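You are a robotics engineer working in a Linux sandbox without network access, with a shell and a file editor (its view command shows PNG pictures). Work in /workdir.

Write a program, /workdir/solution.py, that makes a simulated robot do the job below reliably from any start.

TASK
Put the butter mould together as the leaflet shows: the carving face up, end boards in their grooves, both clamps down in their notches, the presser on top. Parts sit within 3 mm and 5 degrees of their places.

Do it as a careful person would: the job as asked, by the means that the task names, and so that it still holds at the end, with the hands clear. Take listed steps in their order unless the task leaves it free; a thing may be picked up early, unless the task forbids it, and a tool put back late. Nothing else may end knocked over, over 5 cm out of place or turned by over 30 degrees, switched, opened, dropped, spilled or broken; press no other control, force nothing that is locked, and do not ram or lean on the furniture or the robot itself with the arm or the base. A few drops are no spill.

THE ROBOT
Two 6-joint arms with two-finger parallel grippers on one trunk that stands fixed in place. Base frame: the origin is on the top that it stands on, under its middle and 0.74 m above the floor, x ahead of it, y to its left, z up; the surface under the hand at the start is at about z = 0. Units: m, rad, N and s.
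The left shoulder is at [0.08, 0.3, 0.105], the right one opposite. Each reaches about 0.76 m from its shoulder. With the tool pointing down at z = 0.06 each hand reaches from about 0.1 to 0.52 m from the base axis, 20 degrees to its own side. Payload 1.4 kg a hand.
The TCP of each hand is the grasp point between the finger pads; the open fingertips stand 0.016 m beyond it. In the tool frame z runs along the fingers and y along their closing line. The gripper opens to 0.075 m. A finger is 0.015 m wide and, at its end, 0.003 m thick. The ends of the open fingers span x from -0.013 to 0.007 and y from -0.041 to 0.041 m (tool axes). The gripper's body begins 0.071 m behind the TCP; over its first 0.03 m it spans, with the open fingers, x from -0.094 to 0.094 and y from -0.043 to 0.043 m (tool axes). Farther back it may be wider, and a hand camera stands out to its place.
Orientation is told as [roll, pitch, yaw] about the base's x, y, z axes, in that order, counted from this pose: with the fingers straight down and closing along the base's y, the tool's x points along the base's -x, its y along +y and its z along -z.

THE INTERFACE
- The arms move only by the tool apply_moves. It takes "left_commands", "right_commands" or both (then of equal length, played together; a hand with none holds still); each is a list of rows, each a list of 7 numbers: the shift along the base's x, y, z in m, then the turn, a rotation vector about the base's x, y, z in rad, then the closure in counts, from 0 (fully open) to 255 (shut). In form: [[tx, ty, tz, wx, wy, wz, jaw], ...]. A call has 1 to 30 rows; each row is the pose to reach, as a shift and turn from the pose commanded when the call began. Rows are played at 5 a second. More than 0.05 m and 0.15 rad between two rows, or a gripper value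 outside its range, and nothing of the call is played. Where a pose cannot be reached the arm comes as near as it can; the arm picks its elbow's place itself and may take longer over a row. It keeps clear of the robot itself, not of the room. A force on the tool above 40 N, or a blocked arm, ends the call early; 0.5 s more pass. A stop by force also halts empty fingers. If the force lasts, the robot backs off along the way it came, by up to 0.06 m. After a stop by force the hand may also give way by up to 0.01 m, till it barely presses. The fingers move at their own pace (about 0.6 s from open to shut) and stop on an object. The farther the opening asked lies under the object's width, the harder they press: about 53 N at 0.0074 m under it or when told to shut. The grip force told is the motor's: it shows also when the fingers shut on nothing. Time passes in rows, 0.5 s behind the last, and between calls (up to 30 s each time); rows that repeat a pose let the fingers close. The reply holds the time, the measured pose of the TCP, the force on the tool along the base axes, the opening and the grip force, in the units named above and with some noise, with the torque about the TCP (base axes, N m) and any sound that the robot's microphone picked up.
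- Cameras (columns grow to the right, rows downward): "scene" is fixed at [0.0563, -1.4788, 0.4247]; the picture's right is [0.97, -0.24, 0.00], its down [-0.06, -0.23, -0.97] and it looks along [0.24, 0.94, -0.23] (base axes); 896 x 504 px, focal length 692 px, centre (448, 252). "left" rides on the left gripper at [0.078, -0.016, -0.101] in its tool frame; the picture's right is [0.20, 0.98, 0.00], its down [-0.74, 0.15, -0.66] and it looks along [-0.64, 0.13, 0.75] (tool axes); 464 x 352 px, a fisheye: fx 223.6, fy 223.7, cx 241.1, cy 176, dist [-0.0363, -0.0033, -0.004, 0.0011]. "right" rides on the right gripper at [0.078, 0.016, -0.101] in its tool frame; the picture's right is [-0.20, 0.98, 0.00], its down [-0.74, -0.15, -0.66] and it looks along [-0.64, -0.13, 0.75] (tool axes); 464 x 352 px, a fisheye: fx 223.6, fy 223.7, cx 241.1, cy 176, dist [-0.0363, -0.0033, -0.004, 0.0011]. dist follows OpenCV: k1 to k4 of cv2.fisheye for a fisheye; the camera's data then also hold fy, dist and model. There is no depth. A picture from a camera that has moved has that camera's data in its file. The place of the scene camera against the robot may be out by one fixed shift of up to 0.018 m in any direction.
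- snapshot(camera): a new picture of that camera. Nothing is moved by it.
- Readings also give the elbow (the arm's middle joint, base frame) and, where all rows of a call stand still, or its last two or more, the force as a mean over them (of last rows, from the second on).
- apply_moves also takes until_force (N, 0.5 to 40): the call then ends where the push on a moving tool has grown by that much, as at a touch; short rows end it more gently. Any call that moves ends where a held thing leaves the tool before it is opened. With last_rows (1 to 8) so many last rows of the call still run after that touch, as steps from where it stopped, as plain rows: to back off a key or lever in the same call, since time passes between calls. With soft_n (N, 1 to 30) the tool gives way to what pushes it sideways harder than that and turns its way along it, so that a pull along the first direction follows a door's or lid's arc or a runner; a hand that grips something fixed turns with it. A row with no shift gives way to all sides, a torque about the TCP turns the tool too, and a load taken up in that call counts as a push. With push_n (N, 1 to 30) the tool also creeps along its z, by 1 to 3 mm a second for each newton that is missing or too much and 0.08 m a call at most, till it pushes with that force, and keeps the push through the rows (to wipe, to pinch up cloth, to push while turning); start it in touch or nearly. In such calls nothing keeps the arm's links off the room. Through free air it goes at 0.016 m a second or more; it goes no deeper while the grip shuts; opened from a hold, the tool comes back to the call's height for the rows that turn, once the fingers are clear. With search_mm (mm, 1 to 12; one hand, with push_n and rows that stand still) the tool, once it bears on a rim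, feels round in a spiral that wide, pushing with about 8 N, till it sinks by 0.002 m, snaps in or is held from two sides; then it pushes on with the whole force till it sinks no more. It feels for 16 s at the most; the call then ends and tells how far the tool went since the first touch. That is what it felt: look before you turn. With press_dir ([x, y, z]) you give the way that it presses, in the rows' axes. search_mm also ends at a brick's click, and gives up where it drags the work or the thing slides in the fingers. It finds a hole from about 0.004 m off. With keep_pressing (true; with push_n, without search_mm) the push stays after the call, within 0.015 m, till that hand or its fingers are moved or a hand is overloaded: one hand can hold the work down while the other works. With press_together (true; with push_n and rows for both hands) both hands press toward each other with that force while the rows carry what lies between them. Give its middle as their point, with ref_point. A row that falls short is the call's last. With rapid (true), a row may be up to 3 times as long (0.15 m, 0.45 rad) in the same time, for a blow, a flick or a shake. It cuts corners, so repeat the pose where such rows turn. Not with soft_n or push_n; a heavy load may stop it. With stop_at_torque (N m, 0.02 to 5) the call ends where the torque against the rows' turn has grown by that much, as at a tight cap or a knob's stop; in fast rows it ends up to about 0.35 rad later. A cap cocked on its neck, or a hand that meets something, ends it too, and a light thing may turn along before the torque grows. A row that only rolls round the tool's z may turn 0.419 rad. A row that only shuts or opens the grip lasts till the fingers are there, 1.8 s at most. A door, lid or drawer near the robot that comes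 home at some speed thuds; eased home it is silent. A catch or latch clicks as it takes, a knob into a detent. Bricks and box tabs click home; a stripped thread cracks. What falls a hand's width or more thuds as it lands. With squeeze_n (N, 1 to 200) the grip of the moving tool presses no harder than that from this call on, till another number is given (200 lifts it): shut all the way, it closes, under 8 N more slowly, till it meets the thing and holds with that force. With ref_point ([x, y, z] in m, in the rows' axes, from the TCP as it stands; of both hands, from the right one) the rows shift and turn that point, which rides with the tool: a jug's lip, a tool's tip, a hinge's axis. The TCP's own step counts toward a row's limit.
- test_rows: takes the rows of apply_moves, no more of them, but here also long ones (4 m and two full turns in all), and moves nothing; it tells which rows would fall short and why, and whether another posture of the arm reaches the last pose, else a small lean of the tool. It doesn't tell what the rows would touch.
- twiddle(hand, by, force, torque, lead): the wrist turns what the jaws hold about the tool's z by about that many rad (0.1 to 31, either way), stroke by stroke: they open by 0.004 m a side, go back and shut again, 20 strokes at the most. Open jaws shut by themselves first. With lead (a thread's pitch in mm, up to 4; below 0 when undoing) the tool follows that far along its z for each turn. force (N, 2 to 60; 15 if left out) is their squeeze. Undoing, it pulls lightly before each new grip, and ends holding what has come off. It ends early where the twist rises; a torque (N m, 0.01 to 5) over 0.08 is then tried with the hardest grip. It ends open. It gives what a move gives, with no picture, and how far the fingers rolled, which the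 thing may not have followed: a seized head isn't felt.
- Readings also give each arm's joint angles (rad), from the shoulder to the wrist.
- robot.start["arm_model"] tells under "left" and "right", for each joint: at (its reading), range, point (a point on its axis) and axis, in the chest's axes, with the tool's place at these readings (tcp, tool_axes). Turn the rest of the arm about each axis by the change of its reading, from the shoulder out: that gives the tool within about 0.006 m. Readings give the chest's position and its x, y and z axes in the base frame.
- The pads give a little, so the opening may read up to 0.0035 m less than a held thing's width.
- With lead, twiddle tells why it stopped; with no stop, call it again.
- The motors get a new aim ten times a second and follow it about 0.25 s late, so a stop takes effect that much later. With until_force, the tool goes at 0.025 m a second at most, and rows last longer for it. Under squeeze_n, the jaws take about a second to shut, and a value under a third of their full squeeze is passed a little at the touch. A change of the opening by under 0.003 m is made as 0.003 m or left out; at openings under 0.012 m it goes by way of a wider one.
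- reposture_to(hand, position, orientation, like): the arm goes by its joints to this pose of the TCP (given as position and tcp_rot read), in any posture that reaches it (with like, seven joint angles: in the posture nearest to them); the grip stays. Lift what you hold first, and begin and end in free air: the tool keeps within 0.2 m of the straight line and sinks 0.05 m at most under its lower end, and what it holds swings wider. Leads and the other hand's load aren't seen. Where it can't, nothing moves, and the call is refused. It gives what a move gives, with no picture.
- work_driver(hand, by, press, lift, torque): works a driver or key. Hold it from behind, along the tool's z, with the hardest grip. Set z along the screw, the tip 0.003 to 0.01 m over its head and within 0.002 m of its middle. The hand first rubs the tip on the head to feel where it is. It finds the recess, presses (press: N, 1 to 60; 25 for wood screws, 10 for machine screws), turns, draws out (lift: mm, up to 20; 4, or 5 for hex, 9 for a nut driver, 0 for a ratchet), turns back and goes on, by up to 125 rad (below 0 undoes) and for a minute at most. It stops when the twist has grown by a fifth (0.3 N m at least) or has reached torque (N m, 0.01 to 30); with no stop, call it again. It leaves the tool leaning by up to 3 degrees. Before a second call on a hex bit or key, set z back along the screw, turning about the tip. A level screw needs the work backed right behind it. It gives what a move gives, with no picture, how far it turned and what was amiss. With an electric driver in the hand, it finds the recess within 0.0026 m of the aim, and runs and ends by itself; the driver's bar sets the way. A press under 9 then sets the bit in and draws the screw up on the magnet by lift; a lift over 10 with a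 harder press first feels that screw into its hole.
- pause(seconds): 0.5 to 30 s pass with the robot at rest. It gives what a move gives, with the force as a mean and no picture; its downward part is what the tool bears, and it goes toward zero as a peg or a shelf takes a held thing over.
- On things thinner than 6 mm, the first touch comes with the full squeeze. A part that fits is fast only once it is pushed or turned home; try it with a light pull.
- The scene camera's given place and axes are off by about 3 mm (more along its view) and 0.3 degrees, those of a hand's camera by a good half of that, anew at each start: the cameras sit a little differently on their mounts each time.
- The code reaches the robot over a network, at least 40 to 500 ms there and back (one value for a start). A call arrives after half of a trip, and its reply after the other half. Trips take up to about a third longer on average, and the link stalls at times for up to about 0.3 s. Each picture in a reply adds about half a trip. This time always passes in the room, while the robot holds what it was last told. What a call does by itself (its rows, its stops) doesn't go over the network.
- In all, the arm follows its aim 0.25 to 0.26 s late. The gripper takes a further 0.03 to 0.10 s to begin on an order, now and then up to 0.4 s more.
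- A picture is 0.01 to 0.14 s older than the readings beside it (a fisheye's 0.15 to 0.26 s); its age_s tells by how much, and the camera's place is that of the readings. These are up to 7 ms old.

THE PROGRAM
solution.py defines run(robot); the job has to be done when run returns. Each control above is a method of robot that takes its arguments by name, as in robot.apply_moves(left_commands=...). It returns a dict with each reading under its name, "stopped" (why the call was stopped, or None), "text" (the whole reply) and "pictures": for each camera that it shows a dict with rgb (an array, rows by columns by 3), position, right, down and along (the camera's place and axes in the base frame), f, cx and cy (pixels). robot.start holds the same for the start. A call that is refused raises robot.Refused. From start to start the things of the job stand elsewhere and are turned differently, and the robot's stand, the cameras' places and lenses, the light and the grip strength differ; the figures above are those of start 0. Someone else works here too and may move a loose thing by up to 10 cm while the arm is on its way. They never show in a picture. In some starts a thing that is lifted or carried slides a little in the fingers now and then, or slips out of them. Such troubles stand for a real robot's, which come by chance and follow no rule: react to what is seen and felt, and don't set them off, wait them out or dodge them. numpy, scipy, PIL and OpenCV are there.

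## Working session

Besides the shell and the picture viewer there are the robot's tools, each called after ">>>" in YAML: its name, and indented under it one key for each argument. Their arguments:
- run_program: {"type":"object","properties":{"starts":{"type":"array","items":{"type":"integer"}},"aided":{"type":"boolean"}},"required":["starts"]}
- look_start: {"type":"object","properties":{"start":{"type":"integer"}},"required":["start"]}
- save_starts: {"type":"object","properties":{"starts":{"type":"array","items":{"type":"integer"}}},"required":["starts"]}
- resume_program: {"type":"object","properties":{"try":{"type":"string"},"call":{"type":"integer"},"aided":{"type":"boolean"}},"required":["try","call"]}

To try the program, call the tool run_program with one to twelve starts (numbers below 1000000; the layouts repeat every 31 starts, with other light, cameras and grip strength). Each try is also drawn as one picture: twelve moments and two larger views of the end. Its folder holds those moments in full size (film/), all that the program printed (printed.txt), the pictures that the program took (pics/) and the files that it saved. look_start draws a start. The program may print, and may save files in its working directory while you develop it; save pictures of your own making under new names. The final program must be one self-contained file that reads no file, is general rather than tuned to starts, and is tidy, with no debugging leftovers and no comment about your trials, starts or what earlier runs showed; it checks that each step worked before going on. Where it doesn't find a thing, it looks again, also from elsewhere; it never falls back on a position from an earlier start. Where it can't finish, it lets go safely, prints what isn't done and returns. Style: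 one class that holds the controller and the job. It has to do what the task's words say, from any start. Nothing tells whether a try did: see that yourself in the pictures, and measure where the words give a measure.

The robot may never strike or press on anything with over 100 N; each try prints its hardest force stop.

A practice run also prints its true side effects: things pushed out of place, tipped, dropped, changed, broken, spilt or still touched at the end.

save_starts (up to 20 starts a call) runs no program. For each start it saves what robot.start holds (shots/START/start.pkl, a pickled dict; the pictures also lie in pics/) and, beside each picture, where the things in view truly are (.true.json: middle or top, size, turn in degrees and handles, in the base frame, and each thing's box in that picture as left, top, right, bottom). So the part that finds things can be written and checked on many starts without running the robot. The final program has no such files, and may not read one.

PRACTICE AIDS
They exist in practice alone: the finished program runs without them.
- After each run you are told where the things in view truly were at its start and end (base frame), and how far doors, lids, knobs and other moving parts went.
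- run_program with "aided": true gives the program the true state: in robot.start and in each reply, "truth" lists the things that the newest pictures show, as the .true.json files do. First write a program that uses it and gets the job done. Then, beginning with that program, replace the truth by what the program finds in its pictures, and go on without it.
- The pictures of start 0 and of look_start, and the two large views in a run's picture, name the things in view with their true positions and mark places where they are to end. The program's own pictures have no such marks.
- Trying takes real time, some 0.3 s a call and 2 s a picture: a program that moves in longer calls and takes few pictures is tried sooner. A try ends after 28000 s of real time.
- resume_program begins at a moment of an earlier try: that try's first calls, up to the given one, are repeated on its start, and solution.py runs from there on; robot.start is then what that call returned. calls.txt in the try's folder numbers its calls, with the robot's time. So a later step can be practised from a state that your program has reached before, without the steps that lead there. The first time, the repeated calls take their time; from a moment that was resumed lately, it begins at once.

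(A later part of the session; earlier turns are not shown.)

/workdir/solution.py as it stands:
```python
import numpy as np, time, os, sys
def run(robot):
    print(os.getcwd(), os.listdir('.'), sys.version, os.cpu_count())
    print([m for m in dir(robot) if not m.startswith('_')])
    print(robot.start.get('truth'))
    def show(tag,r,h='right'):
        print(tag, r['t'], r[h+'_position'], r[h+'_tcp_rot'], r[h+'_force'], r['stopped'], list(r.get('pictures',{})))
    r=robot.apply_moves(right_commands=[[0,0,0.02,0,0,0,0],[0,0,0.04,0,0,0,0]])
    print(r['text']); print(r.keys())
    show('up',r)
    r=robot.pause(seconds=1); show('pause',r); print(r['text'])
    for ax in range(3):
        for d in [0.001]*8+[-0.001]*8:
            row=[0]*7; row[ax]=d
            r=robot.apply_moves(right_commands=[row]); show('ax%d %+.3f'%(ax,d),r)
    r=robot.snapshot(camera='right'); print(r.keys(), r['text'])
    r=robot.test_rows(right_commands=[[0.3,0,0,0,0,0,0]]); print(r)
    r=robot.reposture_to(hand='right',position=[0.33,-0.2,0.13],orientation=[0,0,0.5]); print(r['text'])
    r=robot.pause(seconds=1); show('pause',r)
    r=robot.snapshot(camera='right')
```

```bash
cd /workdir; mkdir -p src; cat > src/kin.py <<'E'
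import numpy as np, pickle
from scipy.spatial.transform import Rotation as Rot
E
python3 - <<'E'
import pickle,numpy as np
from scipy.spatial.transform import Rotation as Rot
np.set_printoptions(precision=4,suppress=True,linewidth=200)
def zero_model(m):
    # undo the readings
    P=np.array(m['point']);A=np.array(m['axis']);q=np.array(m['at']);t=np.array(m['tcp']);R=np.array(m['tool_axes']).T
    P=P.copy();A=A.copy()
    for i in range(7):
        if i==2: continue
        r=Rot.from_rotvec(A[i]/np.linalg.norm(A[i])*-q[i]).as_matrix()
        for j in range(i+1,7):
            P[j]=P[i]+r@(P[j]-P[i]);A[j]=r@A[j]
        t=P[i]+r@(t-P[i]);R=r@R
    return P,A,t,R
for s in (0,4,17,22):
    d=pickle.load(open(f'shots/{s}/start.pkl','rb'))
    print(s,d['chest position'],d['left_tcp_rot'],d['right_tcp_rot'],d['left_joint angles'],d['right_joint angles'])
    for h in ('left','right'):
        P,A,t,R=zero_model(d['arm_model'][h])
        if s in(0,4): print(h,P[[0,1,3,4,5,6]].ravel(),'\n',A[[0,1,3,4,5,6]].ravel().round(2),t,R.ravel().round(3))
    for h in ('left','right'):
        p=d['pictures'][h]; R=Rot.from_euler('xyz',d[h+'_tcp_rot']).as_matrix()@np.diag([-1,1,-1])
        print(h,R.T@(p['position']-d[h+'_position']),R.T@p['right'],R.T@p['along'],p['f'],p['fy'],p['cx'],p['cy'],p['dist'])
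    print('scene',{k:v for k,v in d['pictures']['scene'].items() if k in('f','cx','cy','dist','model')},d['pictures']['scene']['rgb'].shape)
E
```

```text
0 [0.0001, 0.0, 0.1049] [-0.007, 0.011, 0.002] [0.005, 0.028, 0.0] [0.009, 0.44, 0.0, 1.368, 1.344, 1.564, 0.009] [0.009, 0.457, 0.0, 1.283, 1.428, 1.564, 0.007]
left [ 0.06    0.3    -0.0409  0.08    0.3     0.      0.08    0.3     0.2641  0.02    0.3     0.509  -0.0195  0.3     0.5831  0.02    0.2647  0.5831] 
 [ 0.  0. -1. -0.  1.  0. -0.  1.  0. -0.  1.  0. -1. -0.  0.  0.  1.  0.] [0.064  0.1337 0.5831] [ 1.  0. -0. -0. -0. -1.  0.  1. -0.]
right [ 0.06   -0.3    -0.0409  0.08   -0.3     0.      0.08   -0.2999  0.2641  0.02   -0.2999  0.5091 -0.0194 -0.3     0.583   0.02   -0.2647  0.583 ] 
 [ 0.  0.  1.  0.  1.  0.  0.  1.  0.  0.  1. -0.  1. -0.  0.  0.  1. -0.] [ 0.064  -0.1337  0.583 ] [ 1.  0.  0. -0.  0.  1.  0. -1. -0.]
left [ 0.0781 -0.017  -0.1007] [0.2023 0.9793 0.0004] [-0.6439  0.1327  0.7536] 223.6 223.7 241.1 176.0 [-0.0363 -0.0033 -0.004   0.0011]
right [ 0.0781  0.0153 -0.1013] [-0.2015  0.9794 -0.0008] [-0.6449 -0.1321  0.7527] 223.6 223.7 241.1 176.0 [-0.0363 -0.0033 -0.004   0.0011]
scene {'f': 692.4, 'cx': 448.0, 'cy': 252.0} (504, 896, 3)
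4 [-0.0, 0.0002, 0.1047] [0.011, 0.007, 0.002] [0.007, 0.027, 0.0] [-1.084, 0.379, 0.0, 1.419, 1.337, 1.581, -1.082] [0.009, 0.456, 0.0, 1.285, 1.428, 1.564, 0.007]
left [ 0.06    0.3    -0.0409  0.08    0.3     0.      0.08    0.2999  0.2641  0.0201  0.3     0.5091 -0.0195  0.3     0.583   0.0201  0.2647  0.583 ] 
 [ 0.  0. -1.  0.  1.  0.  0.  1.  0.  0.  1. -0. -1.  0.  0.  0.  1. -0.] [0.0641 0.1337 0.583 ] [ 1.  0. -0. -0.  0. -1. -0.  1.  0.]
right [ 0.06   -0.3    -0.0409  0.08   -0.3     0.      0.08   -0.2999  0.264   0.0199 -0.3     0.509  -0.0196 -0.3     0.583   0.02   -0.2647  0.5831] 
 [ 0.  0.  1. -0.  1.  0. -0.  1. -0. -0.  1.  0.  1.  0.  0.  0.  1.  0.] [ 0.0639 -0.1337  0.583 ] [ 1.  0.  0. -0.  0.  1.  0. -1.  0.]
left [ 0.0777 -0.0151 -0.1005] [0.2034 0.9791 0.0005] [-0.6425  0.1332  0.7546] 223.6 223.7 241.1 176.0 [-0.0363 -0.0033 -0.004   0.0011]
right [ 0.0777  0.0163 -0.1011] [-0.2023  0.9793  0.0007] [-0.6423 -0.1333  0.7548] 223.6 223.7 241.1 176.0 [-0.0363 -0.0033 -0.004   0.0011]
scene {'f': 692.4, 'cx': 448.0, 'cy': 252.0} (504, 896, 3)
17 [0.0001, -0.0001, 0.1049] [-0.005, 0.016, 0.001] [-0.009, 0.003, -0.002] [0.009, 0.44, 0.0, 1.328, 1.389, 1.566, 0.009] [-0.911, 0.054, 0.0, 1.791, 1.293, 1.58, -0.909]
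left [ 0.077  -0.0168 -0.1005] [0.2031 0.9791 0.0002] [-0.6432  0.1332  0.7539] 223.6 223.7 241.1 176.0 [-0.0363 -0.0033 -0.004   0.0011]
right [ 0.0772  0.0156 -0.1011] [-0.2029  0.9792 -0.0009] [-0.6423 -0.1323  0.7549] 223.6 223.7 241.1 176.0 [-0.0363 -0.0033 -0.004   0.0011]
scene {'f': 692.4, 'cx': 448.0, 'cy': 252.0} (504, 896, 3)
22 [-0.0001, 0.0001, 0.105] [-0.003, 0.012, 0.002] [-0.002, 0.014, -0.004] [0.007, 0.443, 0.0, 1.276, 1.435, 1.567, 0.009] [-1.025, 0.03, 0.0, 1.805, 1.312, 1.583, -1.021]
left [ 0.0787 -0.0151 -0.1004] [0.2004 0.9797 0.0025] [-0.6427  0.1294  0.7553] 223.6 223.7 241.1 176.0 [-0.0363 -0.0033 -0.004   0.0011]
right [ 0.0779  0.0164 -0.1012] [-0.2044  0.9789  0.0013] [-0.6426 -0.1351  0.7542] 223.6 223.7 241.1 176.0 [-0.0363 -0.0033 -0.004   0.0011]
scene {'f': 692.4, 'cx': 448.0, 'cy': 252.0} (504, 896, 3)
```

```bash
cd /workdir; cat > src/kin.py <<'E'
import numpy as np
import cv2
from scipy.spatial.transform import Rotation

SIGN = {"left": 1.0, "right": -1.0}
JOINT_LOW = np.array([-2.58, -1.535, 0.035, -1.535, 0.035, -2.059])
JOINT_HIGH = np.array([2.58, 2.059, 3.054, 1.535, 3.106, 2.059])
TOOL_DOWN = np.diag([-1.0, 1.0, -1.0])


def rot(v):
    return cv2.Rodrigues(np.asarray(v, float).reshape(3, 1))[0]


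def rotvec(R):
    return Rotation.from_matrix(R[:3, :3]).as_rotvec()


def pose(p=(0, 0, 0), R=None):
    T = np.eye(4)
    T[:3, 3] = p
    if R is not None:
        T[:3, :3] = R
    return T


def flat(x, y, z, yaw):
    return pose((x, y, z), rot((0, 0, yaw)))


def inv(T):
    return pose(-T[:3, :3].T @ T[:3, 3], T[:3, :3].T)


def apply(T, P):
    return np.asarray(P) @ T[:3, :3].T + T[:3, 3]


def yaw_of(T):
    return np.arctan2(T[1, 0], T[0, 0])


def wrap(a):
    return (a + np.pi) % (2 * np.pi) - np.pi


def joints(hand, T):
    """Joint angles (turn, shoulder, elbow, pitch, swing, roll) for a tool pose, or None."""
    x, z = T[:3, 0], T[:3, 2]
    w = T[:3, 3] - 0.044 * x - 0.1663 * z - (0.06, 0.3 * SIGN[hand], 0.105)
    turn = np.arctan2(w[1], w[0])
    out = np.array([np.cos(turn), np.sin(turn), 0.0])
    side = np.array([-out[1], out[0], 0.0])
    swing = np.arcsin(np.clip(z @ side, -1, 1))
    phi = np.arctan2(z @ out, z[2]) % (2 * np.pi)
    r = np.hypot(w[0], w[1]) - 0.02 - 0.074 * np.sin(phi)
    h = w[2] - 0.074 * np.cos(phi)
    upper, fore = 0.264, np.hypot(0.06, 0.245)
    c = (r * r + h * h - upper ** 2 - fore ** 2) / (2 * upper * fore)
    if abs(c) > 1:
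        return None
    bend = np.arccos(c)
    shoulder = np.arctan2(r, h) - np.arctan2(fore * np.sin(bend), upper + fore * c)
    elbow = bend + np.arctan2(0.06, 0.245)
    x0 = out * np.cos(phi) - np.array([0, 0, np.sin(phi)])
    roll = np.arctan2(np.cross(x0, x) @ z, x0 @ x)
    return np.array([turn, shoulder, elbow, phi - shoulder - elbow, np.pi / 2 + swing, roll])


def margin(hand, T):
    q = joints(hand, T)
    if q is None:
        return -1.0
    return min((q - JOINT_LOW).min(), (JOINT_HIGH - q).min(), (q[2] - 0.5) * 0.5)


def tool_pose(reply, hand):
    R = Rotation.from_euler("xyz", reply[hand + "_tcp_rot"]).as_matrix() @ TOOL_DOWN
    return pose(reply[hand + "_position"], R)


def tcp_rot(T):
    return Rotation.from_matrix(T[:3, :3] @ TOOL_DOWN).as_euler("xyz")
E
python3 - <<'E'
import sys;sys.path.insert(0,'src')
from kin import *
import pickle
np.set_printoptions(precision=3,suppress=True,linewidth=200)
for s in (0,4,17):
    d=pickle.load(open(f'shots/{s}/start.pkl','rb'))
    for h in SIGN: print(joints(h,tool_pose(d,h)),d[h+'_joint angles'])
for tilt in (0,10,20,30,45):
    print('tilt',tilt)
    for z in (0.02,0.06,0.1,0.14,0.16,0.18,0.22,0.26):
        ok=[r for r in np.arange(0.0,0.75,0.01) if margin('left',pose((0.06+r,0.3,z),rot((0,-np.radians(tilt),0))@TOOL_DOWN))>0.1]
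        print('  z',z,(round(ok[0],2),round(ok[-1],2)) if ok else None)
E
```

```text
[-0.007  0.44   1.369  1.343  1.564 -0.009] [0.009, 0.44, 0.0, 1.368, 1.344, 1.564, 0.009]
[0.009 0.46  1.28  1.43  1.576 0.009] [0.009, 0.457, 0.0, 1.283, 1.428, 1.564, 0.007]
[1.085 0.379 1.419 1.337 1.582 1.083] [-1.084, 0.379, 0.0, 1.419, 1.337, 1.581, -1.082]
[0.009 0.456 1.285 1.428 1.578 0.009] [0.009, 0.456, 0.0, 1.285, 1.428, 1.564, 0.007]
[-0.008  0.441  1.327  1.39   1.566 -0.009] [0.009, 0.44, 0.0, 1.328, 1.389, 1.566, 0.009]
[-0.911  0.053  1.791  1.293  1.563 -0.909] [-0.911, 0.054, 0.0, 1.791, 1.293, 1.58, -0.909]
tilt 0
  z 0.02 (np.float64(0.0), np.float64(0.45))
  z 0.06 (np.float64(0.03), np.float64(0.42))
  z 0.1 (np.float64(0.07), np.float64(0.38))
  z 0.14 (np.float64(0.14), np.float64(0.31))
  z 0.16 None
  z 0.18 None
  z 0.22 None
  z 0.26 None
tilt 10
  z 0.02 (np.float64(0.02), np.float64(0.49))
  z 0.06 (np.float64(0.04), np.float64(0.47))
  z 0.1 (np.float64(0.06), np.float64(0.46))
  z 0.14 (np.float64(0.11), np.float64(0.42))
  z 0.16 (np.float64(0.14), np.float64(0.39))
  z 0.18 (np.float64(0.18), np.float64(0.34))
  z 0.22 None
  z 0.26 None
tilt 20
  z 0.02 (np.float64(0.03), np.float64(0.53))
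  z 0.06 (np.float64(0.04), np.float64(0.52))
  z 0.1 (np.float64(0.06), np.float64(0.5))
  z 0.14 (np.float64(0.09), np.float64(0.48))
  z 0.16 (np.float64(0.1), np.float64(0.46))
  z 0.18 (np.float64(0.13), np.float64(0.45))
  z 0.22 (np.float64(0.2), np.float64(0.38))
  z 0.26 None
tilt 30
  z 0.02 (np.float64(0.07), np.float64(0.58))
  z 0.06 (np.float64(0.05), np.float64(0.56))
  z 0.1 (np.float64(0.06), np.float64(0.55))
  z 0.14 (np.float64(0.07), np.float64(0.52))
  z 0.16 (np.float64(0.09), np.float64(0.51))
  z 0.18 (np.float64(0.1), np.float64(0.5))
  z 0.22 (np.float64(0.14), np.float64(0.46))
  z 0.26 (np.float64(0.19), np.float64(0.42))
tilt 45
  z 0.02 (np.float64(0.14), np.float64(0.64))
  z 0.06 (np.float64(0.12), np.float64(0.63))
  z 0.1 (np.float64(0.1), np.float64(0.62))
  z 0.14 (np.float64(0.09), np.float64(0.6))
  z 0.16 (np.float64(0.09), np.float64(0.59))
  z 0.18 (np.float64(0.09), np.float64(0.57))
  z 0.22 (np.float64(0.09), np.float64(0.54))
  z 0.26 (np.float64(0.11), np.float64(0.51))
```

```bash
cd /workdir; cat > src/exp1.py <<'E'
import pickle
def view_pose(hand, target, heading, tilt, z, up=0.3):
    """heading: direction in which the camera looks (yaw); tilt: fingers lean outward from the shoulder"""
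    target=np.array(target)
    o=target[:2]-(0.06,0.3*SIGN[hand]); o/=np.linalg.norm(o)
    R=rot(np.array([o[1],-o[0],0])*np.radians(tilt))@rot((0,0,np.radians(heading)))@TOOL_DOWN
    a=np.array([-0.64,0.13*SIGN[hand],0.75]); dn=np.array([-0.74,0.15*SIGN[hand],-0.66])
    d=R@(a-up*dn); c=R@np.array([0.078,-0.016*SIGN[hand],-0.101])
    k=(target[2]-(z+c[2]))/d[2]
    return pose(target-k*d-c,R)
VIEWS=[('right',(0.343,-0.142,0.028),30,0,0.09),('right',(0.343,-0.142,0.028),-41,0,0.07),('right',(0.343,-0.142,0.028),49,0,0.06),
('right',(0.343,-0.142,0.028),139,0,0.07),('right',(0.343,-0.142,0.028),100,20,0.09),('right',(0.343,-0.142,0.028),0,30,0.09),
('right',(0.352,-0.409,0.024),-20,10,0.12),
('right',(0.28,-0.369,0.04),0,0,0.1),('right',(0.28,-0.369,0.04),0,25,0.1),('right',(0.28,-0.369,0.04),-90,0,0.1),('right',(0.28,-0.369,0.04),60,0,0.1),
('right',(0.458,-0.435,0.03),-20,10,0.1),('right',(0.458,-0.435,0.03),-80,10,0.1),('right',(0.458,-0.435,0.03),-20,35,0.11),
('left',(0.279,0.217,0.05),3,0,0.11),('left',(0.279,0.217,0.05),3,25,0.11),('left',(0.279,0.29,0.06),3,10,0.1),('left',(0.279,0.15,0.06),3,10,0.1),
('left',(0.349,0.221,0.06),3,0,0.1),('left',(0.349,0.221,0.06),-87,0,0.1),('left',(0.349,0.221,0.06),80,0,0.1),('left',(0.349,0.221,0.06),-125,0,0.1),('left',(0.349,0.221,0.06),40,0,0.1),
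('left',(0.426,0.283,0.05),3,10,0.11),('left',(0.426,0.283,0.05),-87,10,0.1)]
def run(robot):
    out=[]
    def shot(h,T):
        robot.reposture_to(hand=h,position=list(T[:3,3]),orientation=list(tcp_rot(T)))
        r=robot.pause(seconds=0.5)
        p=robot.snapshot(camera=h)['pictures'][h]
        out.append(dict(hand=h,pic=p,r=r,cmd=T))
    for v in VIEWS:
        T=view_pose(*v)
        try: shot(v[0],T)
        except robot.Refused as e: print(v,e)
    for y in (-0.4,-0.5,-0.6):
        shot('right',pose((0.52,y,0.23),rot((0,-np.radians(55),0))@TOOL_DOWN))
    pickle.dump(out,open('views.pkl','wb'))
E
cat src/kin.py src/exp1.py > solution.py; python3 -c "
from solution import *
for v in VIEWS:
    T=view_pose(*v); print(v,T[:3,3].round(3),round(margin(v[0],T),2))
for y in (-0.4,-0.5,-0.6): print(margin('right',pose((0.52,y,0.23),rot((0,-np.radians(55),0))@TOOL_DOWN)))
"
```

```text
('right', (0.343, -0.142, 0.028), 30, 0, 0.09) [ 0.349 -0.14   0.09 ] 0.28
('right', (0.343, -0.142, 0.028), -41, 0, 0.07) [ 0.352 -0.154  0.07 ] 0.39
('right', (0.343, -0.142, 0.028), 49, 0, 0.06) [ 0.359 -0.13   0.06 ] 0.37
('right', (0.343, -0.142, 0.028), 139, 0, 0.07) [ 0.334 -0.13   0.07 ] 0.32
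('right', (0.343, -0.142, 0.028), 100, 20, 0.09) [ 0.324 -0.148  0.09 ] 0.73
('right', (0.343, -0.142, 0.028), 0, 30, 0.09) [ 0.314 -0.16   0.09 ] 0.82
('right', (0.352, -0.409, 0.024), -20, 10, 0.12) [ 0.327 -0.398  0.12 ] 0.4
('right', (0.28, -0.369, 0.04), 0, 0, 0.1) [ 0.287 -0.371  0.1  ] 0.32
('right', (0.28, -0.369, 0.04), 0, 25, 0.1) [ 0.259 -0.362  0.1  ] 0.64
('right', (0.28, -0.369, 0.04), -90, 0, 0.1) [ 0.278 -0.376  0.1  ] 0.31
('right', (0.28, -0.369, 0.04), 60, 0, 0.1) [ 0.285 -0.364  0.1  ] 0.31
('right', (0.458, -0.435, 0.03), -20, 10, 0.1) [ 0.448 -0.432  0.1  ] 0.32
('right', (0.458, -0.435, 0.03), -80, 10, 0.1) [ 0.446 -0.433  0.1  ] 0.38
('right', (0.458, -0.435, 0.03), -20, 35, 0.11) [ 0.39  -0.409  0.11 ] 0.77
('left', (0.279, 0.217, 0.05), 3, 0, 0.11) [0.286 0.219 0.11 ] 0.28
('left', (0.279, 0.217, 0.05), 3, 25, 0.11) [0.258 0.228 0.11 ] 0.61
('left', (0.279, 0.29, 0.06), 3, 10, 0.1) [0.289 0.295 0.1  ] 0.46
('left', (0.279, 0.15, 0.06), 3, 10, 0.1) [0.29  0.158 0.1  ] 0.48
('left', (0.349, 0.221, 0.06), 3, 0, 0.1) [0.365 0.225 0.1  ] 0.26
('left', (0.349, 0.221, 0.06), -87, 0, 0.1) [0.353 0.205 0.1  ] 0.3
('left', (0.349, 0.221, 0.06), 80, 0, 0.1) [0.348 0.237 0.1  ] 0.31
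('left', (0.349, 0.221, 0.06), -125, 0, 0.1) [0.343 0.206 0.1  ] 0.32
('left', (0.349, 0.221, 0.06), 40, 0, 0.1) [0.359 0.234 0.1  ] 0.29
('left', (0.426, 0.283, 0.05), 3, 10, 0.11) [0.423 0.285 0.11 ] 0.37
('left', (0.426, 0.283, 0.05), -87, 10, 0.1) [0.42  0.272 0.1  ] 0.48
0.5151060134113015
0.4055361483076667
0.17229137519104426
```

>>> run_program:
  starts: [0]

```text
start 0: the program ran to its end; ended at 68 s after 84 calls; force stops 0; side effects: none; picture: runs/004_start0/film.png
truly, at the start (base frame, m): butter mould base middle [0.343, -0.142, 0.014], turned -41.0 degrees; grooved mould side middle [0.279, 0.217, 0.042], turned 93.0 degrees; mould end board middle [0.426, 0.283, 0.037], turned -87.0 degrees; mould clamp middle [0.28, -0.369, 0.034], turned -90.0 degrees; grooved mould side middle [0.349, 0.221, 0.042], turned 93.0 degrees; mould end board middle [0.432, 0.168, 0.037], turned -87.0 degrees; mould clamp middle [0.28, -0.501, 0.034], turned -90.0 degrees; carved print plate middle [0.352, -0.409, 0.016], turned -64.0 degrees; butter presser middle [0.458, -0.435, 0.038], turned -90.0 degrees; mould side board middle [0.374, 0.222, 0.009], turned -87.0 degrees; mould presser board middle [0.38, -0.435, 0.008], turned -90.0 degrees; butter mould leaflet middle [0.627, -0.51, 0.133], turned -90.0 degrees; small blue t-shirt middle [0.325, -0.695, 0.035], its own corners (two of the hem, then the upper outer ends) [[0.258, -0.695, 0.002], [0.313, -0.692, 0.002], [0.359, -0.79, 0.001], [0.271, -0.618, 0.001]], the middle of its top edge [0.43, -0.707, 0.004], 21% lying open
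truly, at the end (base frame, m): butter mould base middle [0.343, -0.142, 0.014], turned -41.0 degrees; grooved mould side middle [0.279, 0.217, 0.042], turned 93.0 degrees; mould end board middle [0.426, 0.283, 0.037], turned -87.0 degrees; mould clamp middle [0.28, -0.369, 0.034], turned -90.0 degrees; grooved mould side middle [0.349, 0.221, 0.042], turned 93.0 degrees; mould end board middle [0.432, 0.168, 0.037], turned -87.0 degrees; mould clamp middle [0.28, -0.501, 0.034], turned -90.0 degrees; carved print plate middle [0.352, -0.409, 0.016], turned -64.0 degrees; butter presser middle [0.458, -0.435, 0.038], turned -90.0 degrees; mould side board middle [0.374, 0.222, 0.009], turned -87.0 degrees; butter mould leaflet middle [0.627, -0.51, 0.133], turned -90.0 degrees; small blue t-shirt middle [0.325, -0.695, 0.035], its own corners (two of the hem, then the upper outer ends) [[0.258, -0.695, 0.002], [0.313, -0.692, 0.002], [0.359, -0.79, 0.001], [0.271, -0.618, 0.001]], the middle of its top edge [0.43, -0.707, 0.004], 21% lying open; mould presser board middle [0.38, -0.435, 0.008], turned -90.0 degrees; iron heat dial middle [0.945, -0.659, 0.199], turned to 0.0 degrees (shut 0.0, open 270.0); iron middle [0.93, -0.659, 0.196], turned 0.0 degrees
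truly, parts that move: iron heat dial turns from 0 (shut) to 270 (open) degrees: 0 at the start, 0 to 0 on the way, 0 at the end
```

```bash
cd /workdir; cat runs/004_start0/printed.txt; cp runs/004_start0/views.pkl v/views0.pkl; python3 - <<'E'
import pickle,cv2,numpy as np
V=pickle.load(open('v/views0.pkl','rb'))
def sheet(idx,name,k=2,crop=(0,230),cols=2):
    ims=[]
    for i in idx:
        im=cv2.resize(V[i]['pic']['rgb'][crop[0]:crop[1],:,::-1],None,fx=k,fy=k,interpolation=cv2.INTER_CUBIC)
        im=(255*(im/255.)**0.75).astype(np.uint8)
        cv2.putText(im,str(i),(5,25),0,0.9,(0,255,255),2); ims.append(im)
    while len(ims)%cols: ims.append(ims[0]*0)
    cv2.imwrite(name,np.vstack([np.hstack(ims[r:r+cols]) for r in range(0,len(ims),cols)]))
sheet(range(0,6),'v/a.png'); sheet(range(7,13),'v/b.png'); sheet([14,16,18,19,20,22],'v/c.png'); sheet([25,26],'v/d.png',k=4,cols=1,crop=(0,200))
E
```

```text
(no output)
```

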